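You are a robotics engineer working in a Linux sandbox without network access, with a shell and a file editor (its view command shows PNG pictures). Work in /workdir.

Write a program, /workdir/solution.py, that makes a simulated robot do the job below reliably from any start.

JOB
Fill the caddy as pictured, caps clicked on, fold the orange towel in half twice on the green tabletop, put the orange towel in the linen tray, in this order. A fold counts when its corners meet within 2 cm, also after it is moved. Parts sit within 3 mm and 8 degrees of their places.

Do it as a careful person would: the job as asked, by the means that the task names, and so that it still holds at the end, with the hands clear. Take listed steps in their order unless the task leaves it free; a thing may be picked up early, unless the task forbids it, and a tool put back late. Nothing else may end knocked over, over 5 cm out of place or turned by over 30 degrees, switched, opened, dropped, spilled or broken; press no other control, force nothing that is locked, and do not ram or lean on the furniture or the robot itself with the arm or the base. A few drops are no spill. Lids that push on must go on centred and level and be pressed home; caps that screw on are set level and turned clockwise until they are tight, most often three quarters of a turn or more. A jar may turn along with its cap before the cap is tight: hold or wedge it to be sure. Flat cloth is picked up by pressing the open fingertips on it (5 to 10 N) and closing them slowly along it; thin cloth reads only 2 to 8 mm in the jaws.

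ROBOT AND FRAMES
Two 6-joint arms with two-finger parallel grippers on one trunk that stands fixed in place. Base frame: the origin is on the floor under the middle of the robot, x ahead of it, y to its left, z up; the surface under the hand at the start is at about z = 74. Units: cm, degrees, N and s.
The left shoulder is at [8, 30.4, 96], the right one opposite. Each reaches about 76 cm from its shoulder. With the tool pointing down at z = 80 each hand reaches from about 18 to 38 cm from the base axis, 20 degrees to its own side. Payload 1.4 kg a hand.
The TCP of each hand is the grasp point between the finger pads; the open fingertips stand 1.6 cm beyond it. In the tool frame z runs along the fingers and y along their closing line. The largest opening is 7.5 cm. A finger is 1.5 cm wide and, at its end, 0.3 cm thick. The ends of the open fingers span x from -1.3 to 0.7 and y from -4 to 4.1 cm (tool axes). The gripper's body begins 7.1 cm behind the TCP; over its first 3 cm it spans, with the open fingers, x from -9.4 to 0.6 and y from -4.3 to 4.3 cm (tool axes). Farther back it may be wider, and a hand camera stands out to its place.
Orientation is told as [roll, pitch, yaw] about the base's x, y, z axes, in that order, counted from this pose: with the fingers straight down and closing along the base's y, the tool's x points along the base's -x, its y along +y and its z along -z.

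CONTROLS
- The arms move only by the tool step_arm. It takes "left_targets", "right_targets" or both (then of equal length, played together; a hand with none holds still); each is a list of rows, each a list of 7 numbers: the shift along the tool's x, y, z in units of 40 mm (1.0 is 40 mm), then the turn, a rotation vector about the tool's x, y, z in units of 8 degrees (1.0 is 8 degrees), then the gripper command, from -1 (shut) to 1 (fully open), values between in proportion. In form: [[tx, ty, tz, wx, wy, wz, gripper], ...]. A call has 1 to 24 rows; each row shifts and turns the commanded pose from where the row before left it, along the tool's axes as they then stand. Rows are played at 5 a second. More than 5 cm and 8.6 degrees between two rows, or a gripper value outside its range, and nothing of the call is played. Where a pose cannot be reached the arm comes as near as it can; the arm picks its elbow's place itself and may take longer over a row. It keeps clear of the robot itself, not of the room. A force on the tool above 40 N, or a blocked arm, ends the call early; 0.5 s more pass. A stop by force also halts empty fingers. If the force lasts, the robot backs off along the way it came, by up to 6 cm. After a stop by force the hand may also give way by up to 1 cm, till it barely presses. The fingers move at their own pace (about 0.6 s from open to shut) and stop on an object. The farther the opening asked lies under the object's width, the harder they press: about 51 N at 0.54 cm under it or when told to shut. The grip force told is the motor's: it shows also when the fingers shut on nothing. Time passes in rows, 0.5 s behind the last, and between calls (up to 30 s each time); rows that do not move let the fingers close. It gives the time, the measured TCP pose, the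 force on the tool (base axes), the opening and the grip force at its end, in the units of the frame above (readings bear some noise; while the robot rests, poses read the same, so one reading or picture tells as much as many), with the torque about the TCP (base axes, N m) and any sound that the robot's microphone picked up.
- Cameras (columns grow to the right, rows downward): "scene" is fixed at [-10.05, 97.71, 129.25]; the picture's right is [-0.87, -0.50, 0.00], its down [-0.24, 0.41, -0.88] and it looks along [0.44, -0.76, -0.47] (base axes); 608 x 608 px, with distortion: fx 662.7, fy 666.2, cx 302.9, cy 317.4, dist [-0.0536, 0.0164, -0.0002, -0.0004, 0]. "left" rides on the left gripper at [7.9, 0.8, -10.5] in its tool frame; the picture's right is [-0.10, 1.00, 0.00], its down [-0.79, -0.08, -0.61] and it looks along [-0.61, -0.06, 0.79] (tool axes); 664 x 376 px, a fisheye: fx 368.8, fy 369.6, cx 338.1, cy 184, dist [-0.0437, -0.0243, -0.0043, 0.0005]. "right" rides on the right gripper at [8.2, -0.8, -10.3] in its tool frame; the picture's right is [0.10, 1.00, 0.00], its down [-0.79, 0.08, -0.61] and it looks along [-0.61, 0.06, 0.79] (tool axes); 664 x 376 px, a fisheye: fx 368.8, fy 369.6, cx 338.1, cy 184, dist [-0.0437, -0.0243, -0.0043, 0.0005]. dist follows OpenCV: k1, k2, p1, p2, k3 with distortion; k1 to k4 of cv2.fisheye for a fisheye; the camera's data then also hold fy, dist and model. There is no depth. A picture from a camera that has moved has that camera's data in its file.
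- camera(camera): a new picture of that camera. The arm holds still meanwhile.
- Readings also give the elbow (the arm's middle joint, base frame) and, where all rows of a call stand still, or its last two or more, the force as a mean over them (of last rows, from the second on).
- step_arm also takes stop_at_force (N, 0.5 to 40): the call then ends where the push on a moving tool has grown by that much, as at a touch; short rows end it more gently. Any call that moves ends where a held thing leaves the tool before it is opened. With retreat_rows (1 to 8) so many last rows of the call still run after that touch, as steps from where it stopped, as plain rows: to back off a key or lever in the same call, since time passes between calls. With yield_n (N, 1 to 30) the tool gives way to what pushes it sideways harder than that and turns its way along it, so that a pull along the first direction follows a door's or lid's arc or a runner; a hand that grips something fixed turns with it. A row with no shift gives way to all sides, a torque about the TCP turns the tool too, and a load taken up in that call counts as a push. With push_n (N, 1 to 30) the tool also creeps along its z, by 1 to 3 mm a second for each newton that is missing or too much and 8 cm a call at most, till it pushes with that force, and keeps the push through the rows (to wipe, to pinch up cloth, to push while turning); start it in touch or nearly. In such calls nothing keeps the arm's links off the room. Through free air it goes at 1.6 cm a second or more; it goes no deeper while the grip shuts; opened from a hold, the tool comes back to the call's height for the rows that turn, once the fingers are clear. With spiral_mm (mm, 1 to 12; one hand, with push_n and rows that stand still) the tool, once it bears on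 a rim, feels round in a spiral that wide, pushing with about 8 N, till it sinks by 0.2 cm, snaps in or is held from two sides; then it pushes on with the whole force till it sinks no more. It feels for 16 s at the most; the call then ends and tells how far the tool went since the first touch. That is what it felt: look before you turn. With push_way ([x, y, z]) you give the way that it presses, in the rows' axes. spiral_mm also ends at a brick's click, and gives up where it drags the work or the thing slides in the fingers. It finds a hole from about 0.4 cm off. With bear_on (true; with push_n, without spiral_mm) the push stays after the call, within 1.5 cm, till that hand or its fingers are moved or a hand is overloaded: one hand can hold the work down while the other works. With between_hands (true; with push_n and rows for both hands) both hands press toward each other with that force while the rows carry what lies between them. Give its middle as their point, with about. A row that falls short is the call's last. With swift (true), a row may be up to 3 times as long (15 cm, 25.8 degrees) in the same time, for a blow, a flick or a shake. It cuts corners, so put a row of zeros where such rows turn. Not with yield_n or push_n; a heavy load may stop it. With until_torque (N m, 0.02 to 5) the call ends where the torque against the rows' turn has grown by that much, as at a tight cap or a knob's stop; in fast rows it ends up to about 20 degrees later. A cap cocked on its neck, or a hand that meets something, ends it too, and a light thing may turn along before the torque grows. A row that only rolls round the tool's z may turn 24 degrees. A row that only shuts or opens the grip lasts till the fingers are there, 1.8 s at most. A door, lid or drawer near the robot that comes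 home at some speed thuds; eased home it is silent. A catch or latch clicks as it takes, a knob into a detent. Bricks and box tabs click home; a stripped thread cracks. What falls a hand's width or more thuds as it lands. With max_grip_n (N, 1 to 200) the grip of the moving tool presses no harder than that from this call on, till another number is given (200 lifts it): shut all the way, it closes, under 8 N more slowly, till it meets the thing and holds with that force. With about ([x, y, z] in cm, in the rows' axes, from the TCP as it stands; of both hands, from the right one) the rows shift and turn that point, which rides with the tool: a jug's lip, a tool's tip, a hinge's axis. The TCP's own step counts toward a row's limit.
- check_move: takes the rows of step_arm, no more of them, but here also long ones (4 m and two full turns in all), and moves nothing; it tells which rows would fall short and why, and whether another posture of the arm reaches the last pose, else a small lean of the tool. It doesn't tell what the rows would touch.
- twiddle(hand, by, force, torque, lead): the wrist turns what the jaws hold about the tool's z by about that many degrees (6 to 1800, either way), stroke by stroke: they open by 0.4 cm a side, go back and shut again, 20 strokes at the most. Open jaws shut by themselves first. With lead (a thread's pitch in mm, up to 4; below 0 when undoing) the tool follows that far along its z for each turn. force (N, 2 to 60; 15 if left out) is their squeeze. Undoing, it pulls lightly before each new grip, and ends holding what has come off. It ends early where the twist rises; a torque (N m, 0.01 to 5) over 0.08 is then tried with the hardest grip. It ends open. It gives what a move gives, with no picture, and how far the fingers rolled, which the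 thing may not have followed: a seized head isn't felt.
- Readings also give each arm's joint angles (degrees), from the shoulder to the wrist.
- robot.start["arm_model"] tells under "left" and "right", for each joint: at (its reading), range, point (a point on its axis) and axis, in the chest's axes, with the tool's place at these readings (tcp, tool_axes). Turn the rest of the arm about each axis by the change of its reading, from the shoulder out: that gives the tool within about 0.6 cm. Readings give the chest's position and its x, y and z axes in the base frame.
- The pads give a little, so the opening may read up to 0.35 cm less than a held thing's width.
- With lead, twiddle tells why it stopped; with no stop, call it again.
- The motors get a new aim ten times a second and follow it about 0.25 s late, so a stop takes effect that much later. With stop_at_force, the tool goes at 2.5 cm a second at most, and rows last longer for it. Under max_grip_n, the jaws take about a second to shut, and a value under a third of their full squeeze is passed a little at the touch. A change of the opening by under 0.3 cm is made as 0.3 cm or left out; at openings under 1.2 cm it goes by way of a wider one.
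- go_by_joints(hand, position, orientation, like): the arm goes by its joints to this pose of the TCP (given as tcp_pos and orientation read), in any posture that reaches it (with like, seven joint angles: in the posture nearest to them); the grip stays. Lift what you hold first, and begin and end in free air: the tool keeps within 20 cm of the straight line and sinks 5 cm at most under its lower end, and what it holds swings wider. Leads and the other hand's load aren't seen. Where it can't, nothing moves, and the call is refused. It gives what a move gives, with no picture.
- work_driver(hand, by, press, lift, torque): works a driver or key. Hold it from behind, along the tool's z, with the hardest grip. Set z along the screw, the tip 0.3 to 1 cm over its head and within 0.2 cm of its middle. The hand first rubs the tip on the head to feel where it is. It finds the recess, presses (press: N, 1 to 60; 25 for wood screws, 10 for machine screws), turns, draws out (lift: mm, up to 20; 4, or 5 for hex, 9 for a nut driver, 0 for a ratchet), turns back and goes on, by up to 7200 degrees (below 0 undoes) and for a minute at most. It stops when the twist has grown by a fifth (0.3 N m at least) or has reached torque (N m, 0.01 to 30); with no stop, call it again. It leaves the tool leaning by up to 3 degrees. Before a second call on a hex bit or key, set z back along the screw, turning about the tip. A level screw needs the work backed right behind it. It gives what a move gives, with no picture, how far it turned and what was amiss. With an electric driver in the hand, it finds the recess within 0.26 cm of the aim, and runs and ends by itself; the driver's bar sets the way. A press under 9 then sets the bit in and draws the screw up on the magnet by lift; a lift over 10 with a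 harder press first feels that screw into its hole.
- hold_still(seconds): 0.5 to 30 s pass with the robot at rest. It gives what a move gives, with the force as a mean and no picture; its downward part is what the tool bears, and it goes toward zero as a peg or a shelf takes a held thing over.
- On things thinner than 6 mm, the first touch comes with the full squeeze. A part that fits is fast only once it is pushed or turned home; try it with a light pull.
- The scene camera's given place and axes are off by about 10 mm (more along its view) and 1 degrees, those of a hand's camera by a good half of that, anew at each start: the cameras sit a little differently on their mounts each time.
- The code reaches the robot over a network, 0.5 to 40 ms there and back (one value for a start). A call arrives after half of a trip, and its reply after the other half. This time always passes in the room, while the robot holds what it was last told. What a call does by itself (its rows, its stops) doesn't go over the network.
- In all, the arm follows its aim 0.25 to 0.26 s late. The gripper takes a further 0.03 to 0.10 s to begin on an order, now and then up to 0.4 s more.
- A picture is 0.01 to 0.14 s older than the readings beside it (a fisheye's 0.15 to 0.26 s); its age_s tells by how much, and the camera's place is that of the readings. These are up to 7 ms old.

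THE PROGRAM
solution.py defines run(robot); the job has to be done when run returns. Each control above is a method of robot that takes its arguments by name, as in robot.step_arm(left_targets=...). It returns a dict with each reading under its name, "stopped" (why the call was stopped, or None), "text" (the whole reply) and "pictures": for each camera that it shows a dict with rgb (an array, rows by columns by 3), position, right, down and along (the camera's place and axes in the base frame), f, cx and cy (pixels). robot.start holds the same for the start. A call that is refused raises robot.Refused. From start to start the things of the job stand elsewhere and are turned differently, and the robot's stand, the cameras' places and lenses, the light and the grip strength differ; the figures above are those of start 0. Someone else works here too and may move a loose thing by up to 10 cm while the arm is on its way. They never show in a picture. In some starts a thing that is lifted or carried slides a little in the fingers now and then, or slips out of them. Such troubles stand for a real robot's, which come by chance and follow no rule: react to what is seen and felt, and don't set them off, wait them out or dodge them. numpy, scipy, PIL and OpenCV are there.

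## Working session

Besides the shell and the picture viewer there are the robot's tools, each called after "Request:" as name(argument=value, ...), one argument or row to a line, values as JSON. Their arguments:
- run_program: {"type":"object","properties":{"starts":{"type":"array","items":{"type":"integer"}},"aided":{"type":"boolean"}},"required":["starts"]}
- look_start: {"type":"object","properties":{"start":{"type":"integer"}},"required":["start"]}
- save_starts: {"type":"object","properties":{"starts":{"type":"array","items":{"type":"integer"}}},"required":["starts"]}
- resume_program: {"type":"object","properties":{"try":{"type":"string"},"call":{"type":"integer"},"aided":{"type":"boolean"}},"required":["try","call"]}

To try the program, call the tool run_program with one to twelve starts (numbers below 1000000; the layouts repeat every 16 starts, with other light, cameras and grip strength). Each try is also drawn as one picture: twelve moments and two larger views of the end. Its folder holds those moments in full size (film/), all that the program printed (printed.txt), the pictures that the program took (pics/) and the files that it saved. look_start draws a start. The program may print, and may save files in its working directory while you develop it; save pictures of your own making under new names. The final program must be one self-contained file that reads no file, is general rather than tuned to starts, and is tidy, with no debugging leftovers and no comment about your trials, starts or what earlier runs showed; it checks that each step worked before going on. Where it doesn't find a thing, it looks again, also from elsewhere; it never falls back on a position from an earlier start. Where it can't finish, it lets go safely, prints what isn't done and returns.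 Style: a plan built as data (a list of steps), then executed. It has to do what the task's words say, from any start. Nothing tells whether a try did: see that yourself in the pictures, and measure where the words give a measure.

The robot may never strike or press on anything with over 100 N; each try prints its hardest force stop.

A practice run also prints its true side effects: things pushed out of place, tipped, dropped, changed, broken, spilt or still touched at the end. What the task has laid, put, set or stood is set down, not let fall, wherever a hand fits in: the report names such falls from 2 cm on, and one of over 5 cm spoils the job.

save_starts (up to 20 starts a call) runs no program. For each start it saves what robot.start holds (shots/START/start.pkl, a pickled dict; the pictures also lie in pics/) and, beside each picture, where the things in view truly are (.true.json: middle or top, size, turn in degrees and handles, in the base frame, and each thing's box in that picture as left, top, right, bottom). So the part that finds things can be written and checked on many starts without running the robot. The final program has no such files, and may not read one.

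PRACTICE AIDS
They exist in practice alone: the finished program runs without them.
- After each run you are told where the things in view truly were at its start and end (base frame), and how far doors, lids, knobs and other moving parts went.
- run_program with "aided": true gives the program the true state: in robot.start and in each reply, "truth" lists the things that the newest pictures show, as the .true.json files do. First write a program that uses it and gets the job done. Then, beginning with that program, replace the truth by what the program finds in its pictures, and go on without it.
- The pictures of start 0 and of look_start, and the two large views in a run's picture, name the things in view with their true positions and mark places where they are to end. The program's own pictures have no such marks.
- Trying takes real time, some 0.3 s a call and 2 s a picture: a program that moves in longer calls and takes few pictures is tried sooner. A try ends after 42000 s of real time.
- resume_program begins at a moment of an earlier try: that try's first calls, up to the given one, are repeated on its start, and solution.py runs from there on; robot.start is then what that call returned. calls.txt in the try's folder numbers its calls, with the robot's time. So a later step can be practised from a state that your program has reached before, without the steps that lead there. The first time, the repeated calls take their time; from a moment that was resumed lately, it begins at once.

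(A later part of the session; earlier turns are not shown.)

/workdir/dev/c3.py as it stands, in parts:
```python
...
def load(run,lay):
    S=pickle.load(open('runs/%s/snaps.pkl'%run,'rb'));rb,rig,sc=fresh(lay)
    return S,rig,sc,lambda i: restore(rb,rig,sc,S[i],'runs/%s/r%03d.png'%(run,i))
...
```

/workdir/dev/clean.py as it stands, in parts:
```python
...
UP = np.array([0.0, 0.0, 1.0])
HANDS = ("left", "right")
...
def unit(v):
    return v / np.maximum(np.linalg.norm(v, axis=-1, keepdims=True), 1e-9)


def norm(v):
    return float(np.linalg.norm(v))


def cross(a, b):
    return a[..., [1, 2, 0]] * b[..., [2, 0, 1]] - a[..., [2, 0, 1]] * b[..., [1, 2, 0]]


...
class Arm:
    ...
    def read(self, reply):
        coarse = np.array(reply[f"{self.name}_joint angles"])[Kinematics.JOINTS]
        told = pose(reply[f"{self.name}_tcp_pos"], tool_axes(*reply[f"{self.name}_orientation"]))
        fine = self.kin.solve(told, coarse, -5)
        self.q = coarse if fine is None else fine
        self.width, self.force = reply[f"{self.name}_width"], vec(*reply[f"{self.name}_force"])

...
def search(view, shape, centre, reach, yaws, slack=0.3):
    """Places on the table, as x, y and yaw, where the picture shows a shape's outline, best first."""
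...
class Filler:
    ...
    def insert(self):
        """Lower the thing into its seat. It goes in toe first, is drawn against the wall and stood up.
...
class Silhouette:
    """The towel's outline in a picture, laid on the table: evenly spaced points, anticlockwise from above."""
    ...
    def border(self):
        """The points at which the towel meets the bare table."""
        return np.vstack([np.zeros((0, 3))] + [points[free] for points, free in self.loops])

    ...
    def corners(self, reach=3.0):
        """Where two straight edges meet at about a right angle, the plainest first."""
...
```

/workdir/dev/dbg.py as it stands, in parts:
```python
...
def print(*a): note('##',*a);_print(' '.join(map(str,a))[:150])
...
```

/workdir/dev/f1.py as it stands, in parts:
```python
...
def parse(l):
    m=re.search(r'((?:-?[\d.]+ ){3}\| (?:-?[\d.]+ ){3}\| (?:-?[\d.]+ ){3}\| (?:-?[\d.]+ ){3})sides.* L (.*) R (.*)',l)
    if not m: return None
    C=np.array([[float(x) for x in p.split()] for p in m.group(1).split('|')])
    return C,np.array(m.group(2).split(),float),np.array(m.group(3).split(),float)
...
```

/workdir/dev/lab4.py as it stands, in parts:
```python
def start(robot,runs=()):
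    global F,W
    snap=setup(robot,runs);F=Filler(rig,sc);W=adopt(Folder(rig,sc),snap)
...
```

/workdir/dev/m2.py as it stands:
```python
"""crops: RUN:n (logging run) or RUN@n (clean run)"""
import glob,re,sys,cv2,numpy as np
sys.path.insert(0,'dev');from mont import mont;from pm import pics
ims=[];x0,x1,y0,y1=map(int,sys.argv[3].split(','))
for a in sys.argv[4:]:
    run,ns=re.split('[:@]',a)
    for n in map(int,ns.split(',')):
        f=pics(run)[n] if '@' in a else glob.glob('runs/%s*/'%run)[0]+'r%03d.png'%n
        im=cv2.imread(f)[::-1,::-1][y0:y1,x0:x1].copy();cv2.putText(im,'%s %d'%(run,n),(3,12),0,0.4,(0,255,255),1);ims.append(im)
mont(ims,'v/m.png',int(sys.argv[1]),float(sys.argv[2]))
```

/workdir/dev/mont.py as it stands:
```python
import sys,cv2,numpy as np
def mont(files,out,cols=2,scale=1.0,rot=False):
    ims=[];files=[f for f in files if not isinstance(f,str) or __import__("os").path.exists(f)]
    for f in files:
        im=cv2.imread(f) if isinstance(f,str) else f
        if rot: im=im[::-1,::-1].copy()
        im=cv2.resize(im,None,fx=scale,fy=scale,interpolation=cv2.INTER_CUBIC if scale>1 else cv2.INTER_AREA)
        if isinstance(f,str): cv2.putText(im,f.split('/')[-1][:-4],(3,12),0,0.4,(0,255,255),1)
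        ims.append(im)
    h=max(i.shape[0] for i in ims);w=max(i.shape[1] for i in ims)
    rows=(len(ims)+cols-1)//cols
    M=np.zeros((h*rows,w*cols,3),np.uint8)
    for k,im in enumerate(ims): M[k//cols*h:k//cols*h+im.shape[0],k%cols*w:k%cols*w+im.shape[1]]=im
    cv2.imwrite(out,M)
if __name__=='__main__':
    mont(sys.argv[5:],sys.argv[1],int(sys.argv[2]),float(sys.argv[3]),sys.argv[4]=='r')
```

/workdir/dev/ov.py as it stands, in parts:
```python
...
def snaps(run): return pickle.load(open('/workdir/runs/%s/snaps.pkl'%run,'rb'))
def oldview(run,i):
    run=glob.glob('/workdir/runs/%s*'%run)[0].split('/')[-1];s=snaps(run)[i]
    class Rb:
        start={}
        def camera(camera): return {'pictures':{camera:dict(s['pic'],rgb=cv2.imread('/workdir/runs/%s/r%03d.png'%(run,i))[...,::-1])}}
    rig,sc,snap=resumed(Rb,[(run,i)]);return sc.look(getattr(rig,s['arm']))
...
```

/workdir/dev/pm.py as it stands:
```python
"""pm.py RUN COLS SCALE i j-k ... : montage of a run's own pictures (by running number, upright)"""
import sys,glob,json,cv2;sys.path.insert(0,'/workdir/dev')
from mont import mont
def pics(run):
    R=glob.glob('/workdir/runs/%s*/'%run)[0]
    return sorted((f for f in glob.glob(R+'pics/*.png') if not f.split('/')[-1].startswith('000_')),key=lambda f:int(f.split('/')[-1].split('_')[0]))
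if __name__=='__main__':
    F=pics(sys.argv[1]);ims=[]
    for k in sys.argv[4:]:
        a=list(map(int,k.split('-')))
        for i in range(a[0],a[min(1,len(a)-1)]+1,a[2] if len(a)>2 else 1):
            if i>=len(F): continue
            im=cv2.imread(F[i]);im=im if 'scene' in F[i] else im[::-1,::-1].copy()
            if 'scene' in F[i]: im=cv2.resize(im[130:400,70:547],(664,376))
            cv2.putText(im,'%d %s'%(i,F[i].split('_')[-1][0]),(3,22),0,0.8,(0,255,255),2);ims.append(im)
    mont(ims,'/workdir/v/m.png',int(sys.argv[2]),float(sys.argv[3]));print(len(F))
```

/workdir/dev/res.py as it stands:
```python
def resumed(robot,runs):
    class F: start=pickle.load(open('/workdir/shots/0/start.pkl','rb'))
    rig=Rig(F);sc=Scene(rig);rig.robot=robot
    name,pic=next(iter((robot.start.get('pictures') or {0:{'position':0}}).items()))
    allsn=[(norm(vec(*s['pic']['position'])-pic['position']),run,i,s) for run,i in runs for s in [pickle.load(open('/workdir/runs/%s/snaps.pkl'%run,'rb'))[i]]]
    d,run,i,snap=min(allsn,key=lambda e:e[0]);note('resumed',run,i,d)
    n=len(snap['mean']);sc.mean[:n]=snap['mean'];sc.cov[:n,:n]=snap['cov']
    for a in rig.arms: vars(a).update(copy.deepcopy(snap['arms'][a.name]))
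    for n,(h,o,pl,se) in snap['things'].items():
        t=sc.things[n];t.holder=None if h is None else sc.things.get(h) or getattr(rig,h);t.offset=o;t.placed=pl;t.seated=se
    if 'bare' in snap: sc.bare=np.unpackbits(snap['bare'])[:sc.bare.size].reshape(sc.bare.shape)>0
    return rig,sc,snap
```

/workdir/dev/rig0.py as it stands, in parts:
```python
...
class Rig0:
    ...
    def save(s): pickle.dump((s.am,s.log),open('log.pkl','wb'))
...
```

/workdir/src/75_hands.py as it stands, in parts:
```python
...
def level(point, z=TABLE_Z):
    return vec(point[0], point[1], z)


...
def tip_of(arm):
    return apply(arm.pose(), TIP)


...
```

View /workdir/v/m.png

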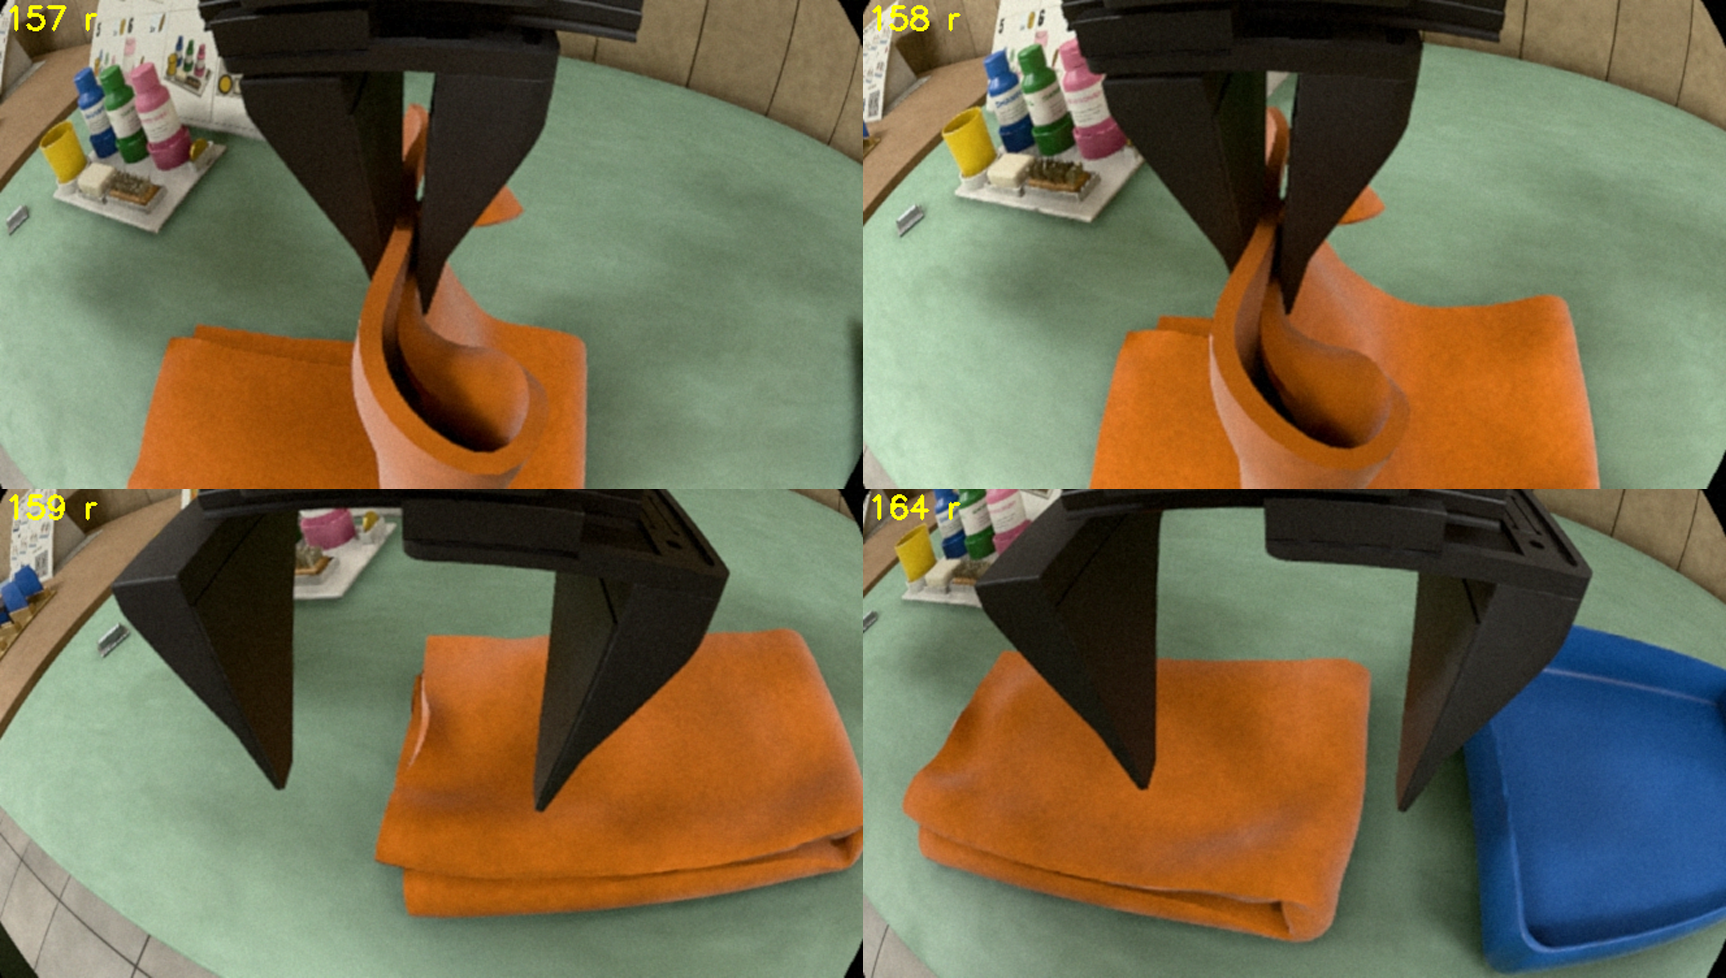

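```bash
cd /workdir && cat > dev/n1.py <<'P'
"""does the free length before release predict the flap?"""
exec(open('/workdir/dev/ov.py').read())
exec(open('dev/f1.py').read().split('for f in')[0])
def folds():
    for f in sorted(glob.glob('runs/0[7-9]*/log.txt')+glob.glob('runs/[1-9]*/log.txt')):
        run=f.split('/')[1]
        if not os.path.exists('runs/%s/snaps.pkl'%run) or not os.path.getsize('runs/%s/snaps.pkl'%run): continue
        there=None
        for l in open(f).read().splitlines():
            if re.search(r'\] there ',l): there=parse(l);n=int(re.search(r'\[(\d+)',l).group(1))
            if re.search(r's\d+ folded',l) and there is not None and parse(l):
                C,_,_=parse(l);T,HL,HR=there;out=[]
                for H in (HL,HR):
                    i=np.argsort(np.linalg.norm(T-H[:3],axis=1));top,bot=sorted(i[:2],key=lambda k:-T[k,2]);out.append((top,bot,H))
                al=C[out[0][1]]-C[out[1][1]];al[2]=0;al=unit(al)
                yield run,n,T,C,out,al,np.cross(al,UP);there=None
if __name__=='__main__':
  rows=[]
  for run,n,T,C,out,al,o in folds():
    for k,(top,bot,H) in enumerate(out):
        s='%s %3d %s w %.2f'%(run,n,'LR'[k],H[3]);r=[]
        for i in (n-3+k,n-1+k):
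            try: v=oldview(run,i)
            except Exception as e: s+=' ERR %s'%e;continue
            S=Silhouette(v);tip=tip_of(v.arm);cs=[c for c in S.corners() if c.flaw<0.95 and norm(c.point-level(T[bot]))<4]
            if not cs or v.arm.name!=HANDS[k]: s+=' none';continue
            c=cs[0].point;B=S.border()-c;x,y=B@o,B@al*(1-2*k)
            ell=[-np.median(x[(x<-8)&(np.abs(y+d)<1)]) for d in (1.5,5)]
            tx,tz=-(tip-c)@o,tip[2]-74
            free=[e+math.hypot(e-tx,tz-0.8) for e in ell]
            s+=' | ell %.1f %.1f tip %.1f %.1f free %.1f %.1f'%(*ell,tx,tz,*free);r+=free
        e=(C[top]-C[bot])@o;aim=-(H[:3]-c)@o
        print(s,'|| aim %.1f e %4.1f flap %.1f lowmove %.1f'%(aim,e,aim+e,(C[bot]-T[bot])@o),flush=True)
        if len(r)==4: rows.append([*r,H[3],aim+e])
  np.save('dev/n1.npy',rows)
P
python3 dev/n1.py 2>&1 | grep -v Warn
```

```text
073_start50 143 L w 0.42 | ell 15.1 14.9 tip 5.3 3.6 free 25.4 25.0 | ell 15.4 14.9 tip 3.6 1.8 free 27.1 26.2 || aim 3.7 e  0.4 flap 4.0 lowmove -0.0
073_start50 143 R w 0.42 | ell 16.1 16.0 tip 5.9 3.5 free 26.7 26.5 | ell 15.1 15.1 tip 3.8 1.8 free 26.4 26.3 || aim 3.9 e -0.8 flap 3.1 lowmove -0.1
074_start50   6 L w 0.42 | ell 15.2 14.9 tip 5.3 3.6 free 25.4 25.0 | ell 15.3 14.9 tip 3.7 1.8 free 26.9 26.1 || aim 3.8 e  0.4 flap 4.2 lowmove 0.1
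074_start50   6 R w 0.42 | ell 16.1 16.0 tip 5.9 3.4 free 26.6 26.5 | ell 15.2 15.1 tip 3.8 1.8 free 26.5 26.3 || aim 3.9 e -1.0 flap 2.9 lowmove -0.1
078_start50   6 L w 0.42 | ell 15.1 14.9 tip 5.1 3.8 free 25.6 25.1 | ell 14.9 14.6 tip 3.7 1.8 free 26.1 25.5 || aim 3.7 e  0.2 flap 3.9 lowmove 0.0
078_start50   6 R w 0.42 | ell 15.8 15.7 tip 5.8 3.5 free 26.1 26.0 | ell 15.3 15.1 tip 3.7 1.9 free 27.0 26.5 || aim 3.7 e -0.6 flap 3.0 lowmove 0.0
081_start64 155 L w 0.40 | ell 15.0 14.9 tip 9.0 7.2 free 23.7 23.5 | ell 15.1 14.9 tip 5.7 3.5 free 24.9 24.4 || aim 3.6 e -0.1 flap 3.5 lowmove 0.1
081_start64 155 R w 0.40 | ell 15.2 15.0 tip 9.3 7.0 free 23.8 23.5 | ell 15.4 15.1 tip 5.4 3.4 free 25.9 25.1 || aim 3.9 e  0.3 flap 4.2 lowmove -0.3
081_start70 149 L w 0.39 | ell 15.2 15.1 tip 9.4 7.1 free 23.7 23.5 | ell 15.1 15.0 tip 5.1 3.6 free 25.5 25.3 || aim 3.8 e  0.1 flap 3.9 lowmove 0.1
081_start70 149 R w 0.42 | ell 15.1 14.9 tip 9.6 7.1 free 23.5 23.2 | ell 15.1 14.9 tip 5.5 3.4 free 25.0 24.6 || aim 3.8 e  0.3 flap 4.1 lowmove 0.0
085_start50   4 L w 0.42 | ell 16.4 16.4 tip 9.1 7.0 free 26.0 26.0 | ell 15.1 14.6 tip 5.1 3.7 free 25.5 24.6 || aim 3.6 e -0.2 flap 3.3 lowmove 0.1
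085_start50   4 R w 0.42 | ell 17.0 16.9 tip 11.0 6.8 free 25.5 25.2 | ell 15.4 15.4 tip 5.6 3.6 free 25.6 25.5 || aim 3.9 e -0.7 flap 3.2 lowmove 0.1
086_start65 157 L w 0.41 | ell 16.6 16.4 tip 8.5 7.0 free 26.7 26.4 | ell 15.6 15.1 tip 5.6 3.6 free 25.9 24.9 || aim 3.6 e  0.2 flap 3.8 lowmove -0.0
086_start65 157 R w 0.41 | ell 17.1 17.0 tip 10.2 6.8 free 26.2 26.0 | ell 15.3 15.1 tip 5.6 3.5 free 25.4 25.0 || aim 3.7 e  0.3 flap 4.0 lowmove -0.0
086_start67 160 L w 0.30 | ell 17.1 17.0 tip 10.6 7.0 free 26.1 25.9 | ell 16.5 16.1 tip 5.3 3.6 free 28.0 27.2 || aim 3.4 e -1.3 flap 2.1 lowmove -0.2
086_start67 160 R w 0.33 | ell 16.9 16.4 tip 9.5 6.9 free 26.5 25.7 | ell 15.7 16.0 tip 5.8 3.5 free 25.9 26.6 || aim 3.7 e -1.5 flap 2.2 lowmove 0.0
087_start68 151 L w 0.40 | ell 14.9 14.8 tip 9.3 7.1 free 23.3 23.1 | ell 15.2 14.8 tip 5.1 3.5 free 25.6 24.8 || aim 3.4 e -0.1 flap 3.3 lowmove 0.1
087_start68 151 R w 0.40 | ell 14.9 14.8 tip 9.4 6.8 free 23.1 22.8 | ell 15.0 14.6 tip 5.7 3.5 free 24.7 24.0 || aim 3.8 e  0.4 flap 4.2 lowmove -0.0
087_start74 152 L w 0.40 | ell 15.2 14.9 tip 9.0 7.0 free 24.0 23.5 | ell 15.5 15.0 tip 5.9 3.6 free 25.4 24.5 || aim 3.5 e -3.8 flap -0.4 lowmove 0.0
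087_start74 152 R w 0.45 | ell 13.1 12.9 tip 5.8 7.0 free 22.7 22.3 | ell 13.0 13.1 tip 5.7 3.5 free 20.9 21.0 || aim 3.5 e -3.5 flap -0.0 lowmove 0.1
088_start72 127 L w 0.42 | ell 16.4 16.2 tip 8.4 7.1 free 26.6 26.2 | ell 15.5 14.8 tip 5.7 3.6 free 25.7 24.4 || aim 3.8 e -0.0 flap 3.8 lowmove 0.1
088_start72 127 R w 0.40 | ell 17.0 16.9 tip 10.3 6.9 free 26.1 25.9 | ell 15.3 15.0 tip 5.7 3.6 free 25.2 24.8 || aim 3.9 e  0.5 flap 4.4 lowmove 0.0
088_start72 218 L w 0.40 | ell 16.7 16.4 tip 10.1 6.9 free 25.7 25.1 | ell 16.6 16.2 tip 6.2 3.6 free 27.2 26.6 || aim 3.4 e -1.3 flap 2.1 lowmove -0.1
088_start72 218 R w 0.42 | ell 16.8 16.8 tip 10.9 6.7 free 25.2 25.2 | ell 15.2 15.2 tip 6.2 3.6 free 24.7 24.6 || aim 4.0 e -1.9 flap 2.1 lowmove 0.0
088_start72 263 L w 0.42 | ell 15.1 16.4 tip 9.1 6.9 free 23.7 25.9 | ell 15.5 15.1 tip 6.0 3.6 free 25.3 24.6 || aim 3.6 e -1.7 flap 1.9 lowmove 0.2
088_start72 263 R w 0.47 | ell 16.9 16.8 tip 9.7 6.8 free 26.3 26.1 | ell 15.1 15.3 tip 5.7 3.5 free 24.8 25.3 || aim 4.0 e -1.1 flap 2.9 lowmove -0.3
088_start72 321 L w 0.40 | ell 12.7 16.3 tip 9.5 7.1 free 19.8 25.5 | ell 16.1 16.0 tip 6.6 3.5 free 25.9 25.8 || aim 3.5 e -1.0 flap 2.5 lowmove 0.1
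088_start72 321 R w 0.40 | ell 17.0 17.1 tip 12.3 6.8 free 24.6 24.7 | ell 17.0 16.9 tip 5.7 3.5 free 28.7 28.5 || aim 3.9 e -1.7 flap 2.1 lowmove -0.1
088_start75 170 L w 0.39 | ell 15.0 14.8 tip 8.7 7.2 free 23.9 23.7 | ell 15.4 15.0 tip 5.9 3.4 free 25.3 24.5 || aim 3.4 e -0.4 flap 2.9 lowmove 0.0
088_start75 170 R w 0.42 | ell 14.9 14.9 tip 9.0 6.9 free 23.5 23.4 | ell 15.1 14.8 tip 5.8 3.4 free 24.8 24.1 || aim 3.7 e  0.4 flap 4.0 lowmove 0.0
089_start73 164 L w 0.42 | ell 15.0 14.9 tip 9.3 7.2 free 23.6 23.4 | ell 15.5 14.9 tip 5.8 3.4 free 25.5 24.4 || aim 3.3 e -0.2 flap 3.2 lowmove 0.0
089_start73 164 R w 0.42 | ell 15.2 14.9 tip 9.3 6.8 free 23.6 23.1 | ell 15.1 14.9 tip 5.7 3.4 free 24.8 24.4 || aim 3.6 e  0.5 flap 4.1 lowmove 0.0
089_start76 141 L w 0.36 | ell 15.3 15.2 tip 9.5 7.1 free 23.8 23.6 | ell 15.2 14.6 tip 5.1 3.4 free 25.6 24.5 || aim 2.7 e  0.2 flap 2.9 lowmove -0.1
089_start76 141 R w 0.42 | ell 16.9 16.6 tip 10.3 6.8 free 25.8 25.2 | ell 15.1 14.8 tip 5.7 3.6 free 25.0 24.4 || aim 3.6 e  0.4 flap 3.9 lowmove 0.0
089_start78 170 L w 0.25 | ell 16.7 16.4 tip 9.1 7.2 free 26.7 26.1 | ell 15.0 14.5 tip 4.6 3.6 free 25.7 24.7 || aim 2.6 e -6.4 flap -3.8 lowmove 0.0
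089_start78 170 R w 0.42 | ell 15.8 15.8 tip 9.3 7.1 free 24.9 24.9 | ell 15.1 14.9 tip 5.6 3.6 free 25.1 24.5 || aim 3.9 e -5.8 flap -1.9 lowmove -0.0
089_start78 201 L w 0.42 | ell 16.4 16.2 tip 9.6 7.1 free 25.6 25.4 | ell 14.9 14.5 tip 4.4 3.5 free 25.7 24.9 || aim 2.6 e  0.1 flap 2.7 lowmove 0.2
089_start78 201 R w 0.42 | ell 16.9 16.5 tip 9.3 7.1 free 26.8 26.1 | ell 15.1 14.7 tip 4.9 3.4 free 25.7 24.9 || aim 3.2 e  0.2 flap 3.4 lowmove 0.0
089_start79 141 L w 0.36 | ell 16.3 16.2 tip 9.0 6.9 free 25.7 25.5 | ell 15.4 14.7 tip 4.9 3.6 free 26.2 24.9 || aim 2.6 e -0.5 flap 2.1 lowmove -0.0
089_start79 141 R w 0.32 | ell 17.6 17.4 tip 12.9 6.9 free 25.3 24.9 | ell 15.5 15.3 tip 4.7 3.5 free 26.7 26.3 || aim 2.9 e -0.6 flap 2.3 lowmove -0.1
089_start79 199 L w 0.40 | ell 16.7 16.6 tip 8.9 7.2 free 26.8 26.5 | ell 15.0 14.5 tip 4.6 3.5 free 25.8 24.9 || aim 3.0 e -0.2 flap 2.7 lowmove 0.3
089_start79 199 R w 0.36 | ell 16.6 16.6 tip 10.0 6.9 free 25.7 25.6 | ell 15.4 15.1 tip 4.8 3.5 free 26.3 25.8 || aim 3.1 e  1.2 flap 4.3 lowmove -0.0
```

```bash
cd /workdir && cat > dev/n2.py <<'P'
import sys,json,numpy as np;sys.path.insert(0,'dev')
from pm import pics
for r in sys.argv[1:]:
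    F=pics(r);s=''.join(f.split('_')[-1][0] for f in F)
    import re
    print(r,[m.start() for m in re.finditer('lrlrrr',s) if json.load(open(F[m.start()+2][:-3]+'json'))['position'][2]<93])
P
python3 dev/n2.py 090_start92 090_start71 090_start77 090_start69
```

```text
090_start92 [142, 227]
090_start71 [424, 466]
090_start77 [121]
090_start69 [148]
```

```bash
cd /workdir && python3 dev/m2.py 6 0.72 120,560,90,376 090_start92@142,143,144,145,147,148,149,150,151,152,153,154,227,228,229,230,232,233 090_start77@121,122,123,124,126,127 090_start71@424,425,426,427,429,430,466,467,468,469,471,472,473,474,475,476,479,480
```

```text
(no output)
```

View /workdir/v/m.png

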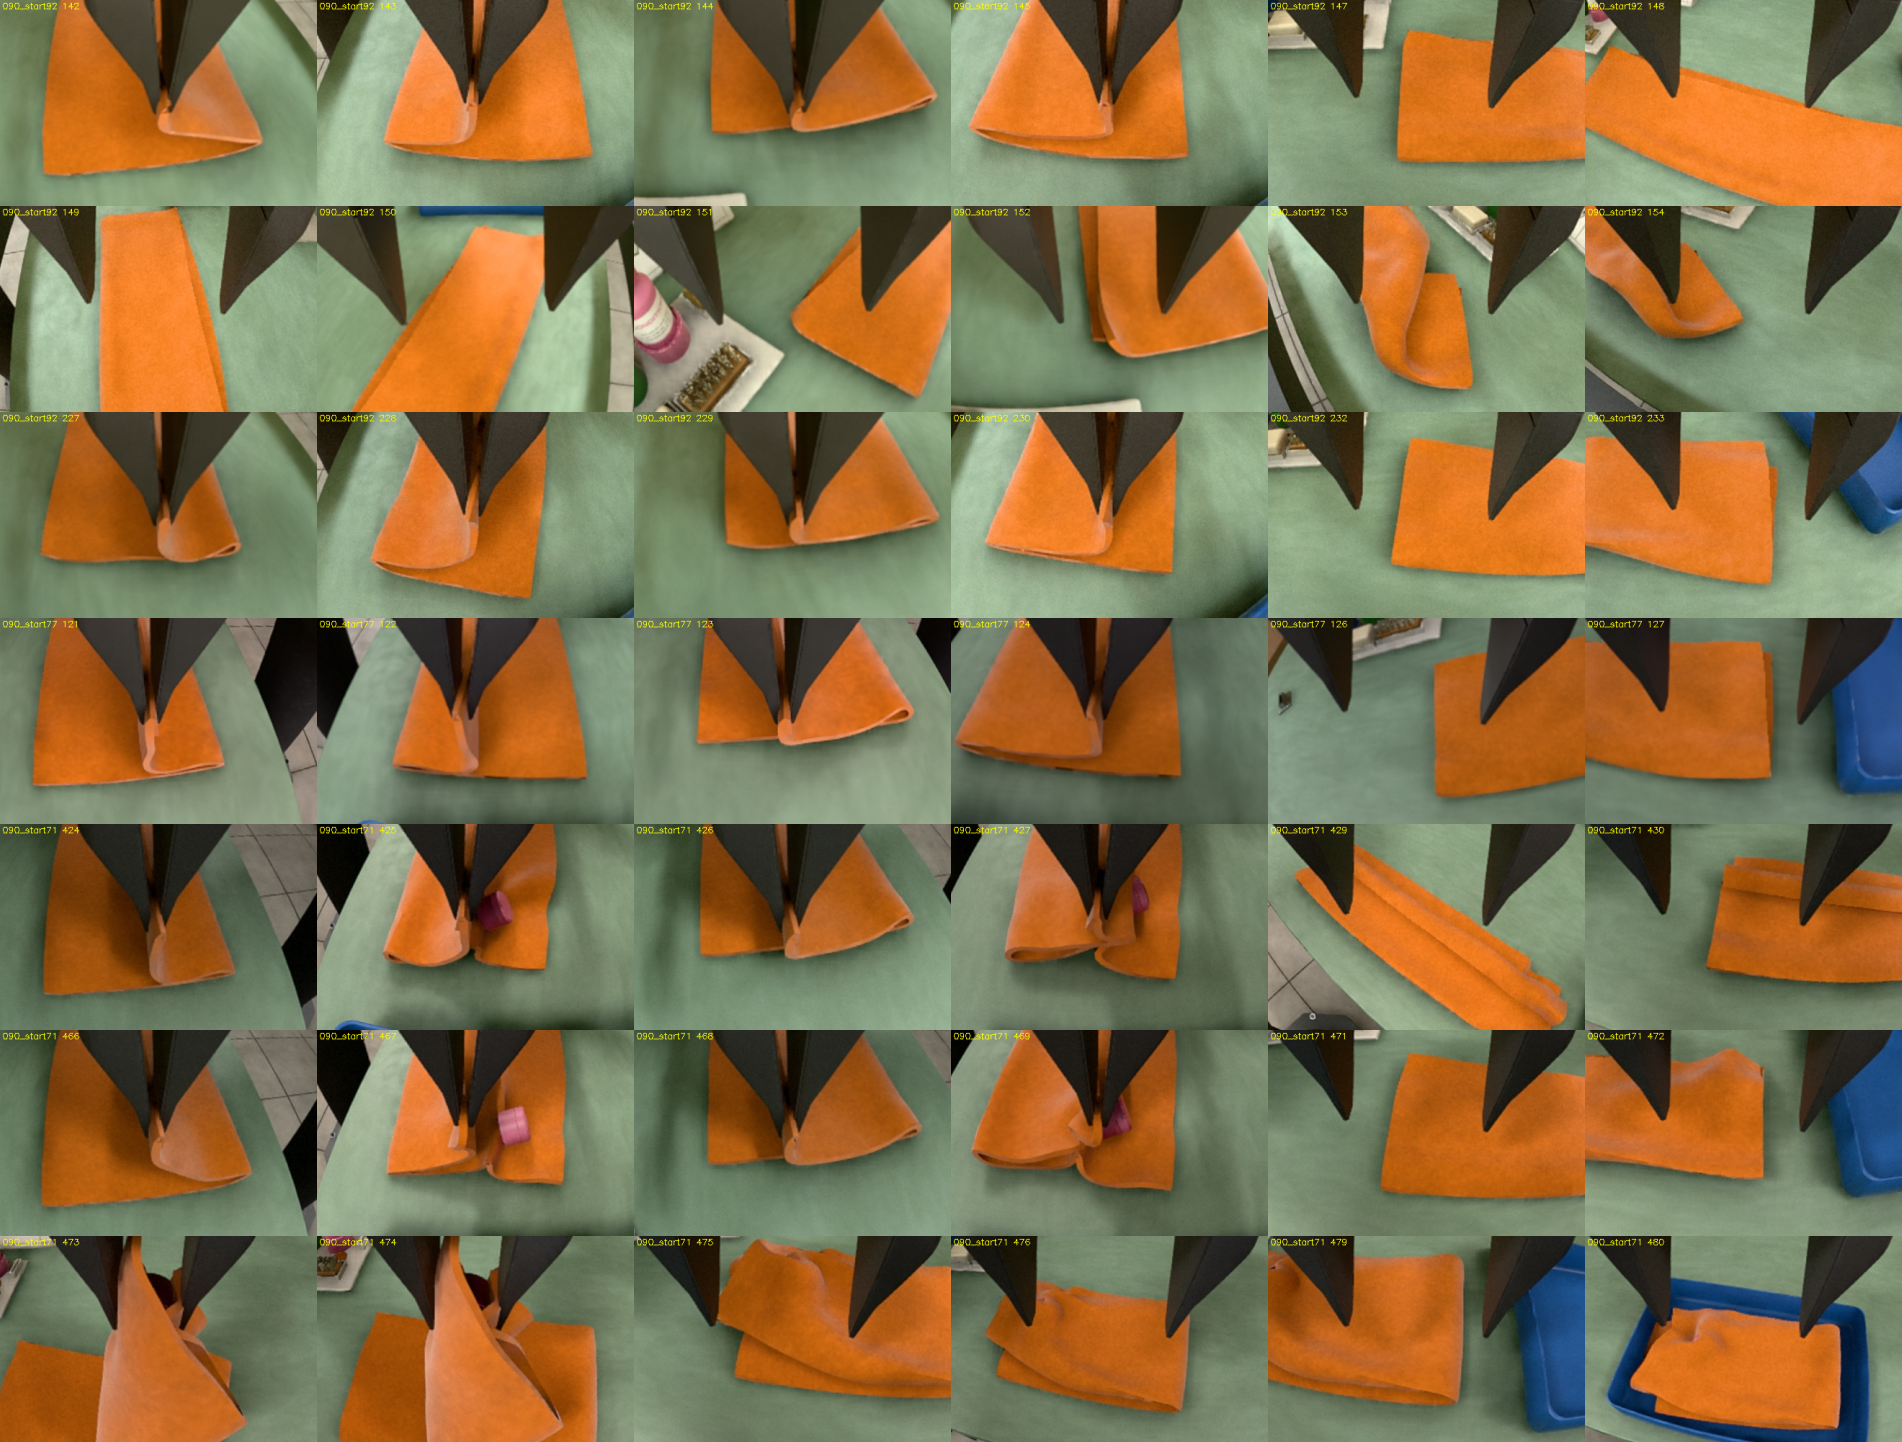

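```bash
cd /workdir
for r in 088_start72 088_start75 089_start73 089_start76 089_start78 089_start79; do echo $r; grep -A3 "patted" runs/$r/log.txt | grep -E "breadth|patted" | cut -c1-60; done; for r in runs/08[6-9]*/; do grep "took" $r/log.txt | awk '{printf "%s ",$4}'; echo; done; sed -n 62,270p src/40_scene.py
```

```text
088_start72
  [132 c447] s10 patted MAX 1.3 40.8 18.3 74.3 | 40.7 18.5 7
  [133 c456] breadth 15.65 step 2.8
  [326 c1495] s81 patted MAX 2.8 40.9 19.9 75.5 | 42.2 19.9 
  [327 c1504] breadth 15.39 step 0.0
088_start75
  [175 c550] s8 patted MAX 1.7 46.3 13.9 75.0 | 46.2 13.9 75
  [176 c559] breadth 15.31 step 1.6
089_start73
  [169 c544] s8 patted MAX 1.8 44.4 17.7 74.9 | 44.3 18.6 75
  [170 c553] breadth 15.23 step 1.2
089_start76
  [146 c509] s12 patted MAX 1.2 47.1 5.8 74.9 | 47.6 5.6 75.
  [147 c518] breadth 15.6 step 0.0
089_start78
  [206 c801] s30 patted MAX 1.8 42.9 13.6 75.0 | 42.0 14.6 7
  [207 c810] breadth 14.8 step 1.3
089_start79
  [204 c831] s34 patted MAX 1.4 43.8 12.8 74.3 | 42.9 12.9 7
  [205 c840] breadth 15.19 step 0.0
3.64 3.65 3.63 2.62 2.6 2.59 3.49 2.34 4.77 0.2 2.94 2.94 
3.63 3.63 3.63 3.66 2.59 2.63 2.59 4.96 4.96 2.29 4.81 0.18 0.93 2.96 
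3.67 3.64 3.67 2.59 2.59 2.59 4.97 6.3 2.3 4.86 0.18 2.95 2.95 
3.66 3.66 3.64 2.59 2.58 2.62 4.92 2.34 4.84 0.2 2.94 2.94 
3.65 3.62 3.65 2.58 2.6 2.6 4.95 6.3 4.8 0.17 0.93 2.92 
3.63 3.65 3.65 3.64 2.58 2.59 2.59 4.96 4.96 3.47 6.31 4.84 0.22 2.95 2.95 
3.65 3.65 3.65 2.62 2.62 2.57 4.93 2.33 2.13 2.35 2.31 2.29 2.33 4.84 0.22 0.9 0.9 
3.64 3.64 3.64 2.58 2.62 2.58 4.91 2.38 4.81 0.2 0.46 2.94 2.94 
3.65 3.65 3.65 2.6 2.6 2.6 4.95 4.92 2.35 4.83 0.17 2.95 2.95 
3.64 3.64 3.64 2.6 2.6 2.6 3.44 2.32 4.84 0.24 2.92 2.92 
            H[:, i] = difference(view.pose @ inverse(view.arm.camera()) @ where(), seen) / 0.01
            self.mean[i] -= 0.01
        return H

    def correct(self, view, H, spread, step, information):
        """Take in a fitted pose, which lies a step from the expected one."""
        prior = np.linalg.inv(spread)
        gain = self.cov @ H.T @ prior
        self.mean += gain @ step
        self.cov -= gain @ (spread - np.linalg.inv(prior + information)) @ gain.T
        view.pose = view.arm.camera()

    def measure_fingers(self, view, fingers):
        tool, H = view.arm.pose(), self.rates(view, view.arm.pose, [])
        spread = H @ self.cov @ H.T + np.linalg.inv(stiffness(0.12, 0.5))
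        reach = 40 if spread[0, 0] > 0.1 else 10
        fit = fit_outline(view, fingers, tool, np.linalg.inv(spread), reach=reach, against_dark=True)
        if fit.good(35, 0.5):
            self.correct(view, H, spread, difference(fit.pose, tool), fit.information)

    def spread_of(self, view, thing):
        """The rates of a thing's apparent pose, and its covariance."""
        base = thing
        while isinstance(base.holder, Thing):
            base = base.holder
        H = self.rates(view, thing.pose, base.index)
        sight, size = thing.pose()[:3, 3] - view.eye, 2 * max(piece.radius for piece in thing.shape)
        noise = np.linalg.inv(stiffness(0.03, 0.25 + 5 / size) if base is thing else stiffness(0.15, 2.5))
        noise[:3, :3] += np.outer(sight, sight) * (0.004 + 0.001 * norm(sight) / size) ** 2
        return H, H @ self.cov @ H.T + noise

    def around(self, view, thing):
        """The other things that may hide a part of this one."""
        middle = apply(thing.pose(), (0, 0, thing.height / 2))
        reach = max(piece.radius for piece in thing.shape) + 7
        return [(other.shape, other.pose()) for other in self.things.values() if other.found and other is not thing
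                and norm(cross(other.pose()[:3, 3] - middle, unit(middle - view.eye))) < reach + 8 * other.large]

    def forget(self, thing, spot, shift=3.0, turn=15.0):
        """Start a thing's spot afresh."""
        thing.spot[:] = spot
        self.cov[thing.index] = self.cov[:, thing.index] = 0
        self.cov[thing.index, thing.index] = vec(shift, shift, turn) ** 2

    def measure(self, view, thing, start=None, share=0.6):
        """Fit a thing's outline from where it is expected, or from another start. Returns the fit, if it is sound."""
        expected = thing.pose()
        if not view.inside(view.project(apply(expected, (0, 0, thing.height / 2))), -25 - 20 * thing.height - 200 * thing.large):
            return None
        H, spread = self.spread_of(view, thing)
        prior, others = np.linalg.inv(spread), self.around(view, thing)
        fit = fit_outline(view, thing.shape, expected if start is None else start, prior, others,
                          reach=10, centre=expected)
        step = difference(fit.pose, expected)
        inner = view.cover(thing.shape, fit.pose, -2) & (view.labels != UNSEEN)
        for shape, place in others:
            if norm(place[:3, 3] - view.eye) < norm(expected[:3, 3] - view.eye) + 4 and shape is not CADDY:
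                inner &= ~view.cover(shape, place)
        filled = view.showing(thing.colours)[inner].sum() / max(inner.sum(), 1)
        enough = 0.4 * len(outline(view, thing.shape, fit.pose, others, whole=True)[0])
        surprise = step @ prior @ step
        glimpsed = start is None and thing.found and fit.good(30, 0.75) and surprise < 20
        if not (glimpsed or fit.good(max(12, min(enough, 110)), share)) or filled < 0.7 or surprise > 40:
            return None
        self.correct(view, H, spread, step, fit.information)
        return fit

    def find(self, view, thing, roam=0.0):
        """Look for a loose thing where it is expected, then round about. One that was moved gets a new spot."""
        doubt = 0.0
        if thing.found:
            doubt = math.sqrt(np.trace(self.spread_of(view, thing)[1][:2, :2]))
            if doubt < 1.2 and self.measure(view, thing, share=0.7):
                return True
            centre, reach = thing.spot.copy(), max(roam, 1.5 + 3 * doubt)
        else:
            centre, reach = view.on_level(view.centre, TABLE_Z), 45.0
        old = self.mean.copy(), self.cov.copy()
        spots = self.candidates(view, thing, centre, reach)
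        if doubt > 1.2 and thing.large:
            spots += sorted(centre + lattice((-6, 6), (-6, 6), (0, 0), 1.5), key=lambda spot: norm(spot - centre))
        for spot in spots:
            spot[2] = thing.spot[2] + wrap(spot[2] - thing.spot[2], thing.period or 1e-6)
            if thing.found and self.measure(view, thing, on_table(*spot)):
                return True
        for spot in spots if not thing.found or (roam and doubt < 1.2) else []:
            self.forget(thing, spot)
            if self.measure(view, thing, share=0.68):
                thing.put_on(None, None)
                return True
            self.mean[:], self.cov = old[0], old[1].copy()
        thing.hints += [] if thing.found else spots[:2]
        return False

    def in_plain_sight(self, view, thing):
        """Whether nearly all of a thing would show in a picture."""
        points = np.vstack([piece.corners[::5] for piece in thing.shape])
        eye_level = norm(thing.pose()[:3, 3] - view.eye)
        mask = view.labels == UNSEEN
        for shape, place in self.around(view, thing):
            if norm(place[:3, 3] - view.eye) < eye_level + 3 and shape is not CADDY:
                mask = mask | view.cover(shape, place)
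        pixels = view.project(apply(thing.pose(), points))
        hidden = view.sample(mask.astype(np.float32), pixels[None]).ravel() > 0
        return eye_level < 48 and (view.inside(pixels, 4) & ~hidden).mean() > 0.9

    def candidates(self, view, thing, centre, reach):
        if thing is self.tray:
            return search(view, TRAY, centre, reach, np.arange(-90, 90, 8), 0.9)
        if thing is not self.caddy:
            yaws = np.arange(0, thing.period or 1, 10)
            return [spot for spot in search(view, thing.rough, centre, reach, yaws) if self.may_lie_at(spot)]
        rings = [(vec(*RINGS[name]), spot[:2]) for name, colour in COLOURS.items()
                 for spot in search(view, ring_shape(colour), centre, reach + 8, [0], 0.4)]
        pairs = []
        for (a, seen_a), (b, seen_b) in itertools.combinations(rings, 2):
            if norm(a - b) > 1 and abs(norm(seen_a - seen_b) / norm(a - b) - 1) < 0.17:
                yaw = bearing(seen_a - seen_b) - bearing(a - b)
                pairs.append((-norm(a - b), vec(*((seen_a + seen_b) / 2 - turn_z(yaw)[:2, :2] @ (a + b) / 2), yaw)))
        return [spot for _, spot in sorted(pairs, key=lambda pair: pair[0])][:5]

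    def may_lie_at(self, spot):
        """Loose things lie between the robot and the picture board, whose drawings are not to be taken for them."""
        x, y, _ = apply(inverse(self.caddy.pose()), (*spot[:2], TABLE_Z))
        return self.caddy.found and spot[0] > 12 and -34 < x < 8.5 and -50 < y < 30

    def update(self, view, wanted=None):
        """Find or refresh the loose things in a picture: the large ones, then with those masked the small ones."""
        seen, things = set(), list(self.things.values())
        for group in [things[:5]] + [[thing] for thing in things[5:]]:
            for thing in group:
                if thing.holder is None and thing.name != "coin" and (thing is not self.tray or view.arm is self.rig.right):
                    due = thing.found and self.in_plain_sight(view, thing)
                    if self.find(view, thing, 14.0 if due or thing is wanted else 0.0):
                        seen.add(thing)
                    elif due and self.shows_table(view, thing):
                        thing.lose()
                elif thing.seated and thing.name.endswith("bottle") and self.measure(view, thing, share=0.7):
                    seen.add(thing)
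            for thing in group:
                if thing.found:
                    self.mask(view, thing)
        return seen

    def mask(self, view, thing):
        """Blank a thing out of a picture, but for what stands before it."""
        T, own = thing.pose(), np.zeros(view.labels.shape, bool)
        for colours in {piece.colours for piece in thing.shape}:
            own |= view.cover([piece for piece in thing.shape if piece.colours == colours], T, 2) & view.showing(colours or thing.colours)
        for shape, place in self.around(view, thing):
            if norm(place[:3, 3] - view.eye) < norm(T[:3, 3] - view.eye) + 6 * (thing is self.caddy) and shape is not CADDY:
                own &= ~view.cover(shape, place, 3)
        view.labels[own] = UNSEEN

    def glance(self):
        """Take hints of where missing things may be from the room's camera."""
        view = View(self.rig.robot.camera(camera="scene")["pictures"]["scene"])
        for thing in self.things.values():
            if thing.found:
                self.mask(view, thing)
        for thing in self.things.values():
            if not thing.found and thing.holder is None and thing is not self.tray:
                thing.hints += self.candidates(view, thing, vec(40, 25), 45.0)[:2]

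    def shows_table(self, view, thing):
        """Whether there is bare table where a thing should surely be."""
        sure = np.trace(self.spread_of(view, thing)[1][:2, :2]) < 0.5
        return sure and (view.labels[view.cover(thing.shape, thing.pose())] == TABLE).mean() > 0.7

    def refit(self, view, thing, about, prior):
        """The pose of a thing that may be off the table, fitted about one of its points, or None."""
        others, expected = self.around(view, thing), thing.pose()
        if thing.name == "soap":
            view = copy.copy(view)
            white = view.cover(CADDY, self.caddy.pose(), 3) & view.showing(self.things["soap"].colours)
            beside = white & ~view.cover(thing.shape, expected, 10)
            if beside.sum() > 300:
                plain = white & (cv2.blur(view.creamy, (3, 3)) < np.median(view.creamy[beside]) + 0.2)
                view.labels = np.where(plain, OTHER, view.labels)
            others = [([piece.painted(OTHER) for piece in shape] if shape is CADDY else shape, T) for shape, T in others]
        shape = [piece.moved(-about) for piece in thing.shape]
        if thing.name == "brush":
            shape[1] = shape[1].painted(WOOD, YELLOW, ORANGE, OTHER)
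        for reach in (12, 30):
            fit = fit_outline(view, shape, expected @ pose(about), prior, others, reach=reach)
            if fit.good(12, 0.55):
                return fit.pose @ pose(-about)
        return None

    def measure_held(self, view, thing):
        """Refit how a thing sits in the fingers. Returns whether it showed."""
        tool = view.arm.pose()
        axes = np.kron(np.eye(2), tool[:3, :3])
        prior = axes @ stiffness((0.3, 0.1, 0.3), (1.5, 4, 0.7 if thing.period else 2)) @ axes.T
        seen = self.refit(view, thing, apply(inverse(thing.offset), PAD), prior)
        if seen is not None:
            thing.offset = inverse(tool) @ seen
        return seen is not None

    def measure_seated(self, view, thing):
        """Refit how a thing sits on another. Returns whether it showed."""
        if thing.name == "brush":
            wood = view.showing(1 << WOOD | 1 << YELLOW | 1 << ORANGE)
            inside, around = (wood & view.cover(thing.shape[1:], thing.pose(), grow) for grow in (3, 25))
            return inside.sum() > max(150, 0.9 * around.sum())
        seen = self.refit(view, thing, vec(0, 0, thing.height / 2), stiffness(0.25, 5))
        if seen is not None:
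            thing.offset = inverse(thing.holder.pose()) @ seen
        return seen is not None
```

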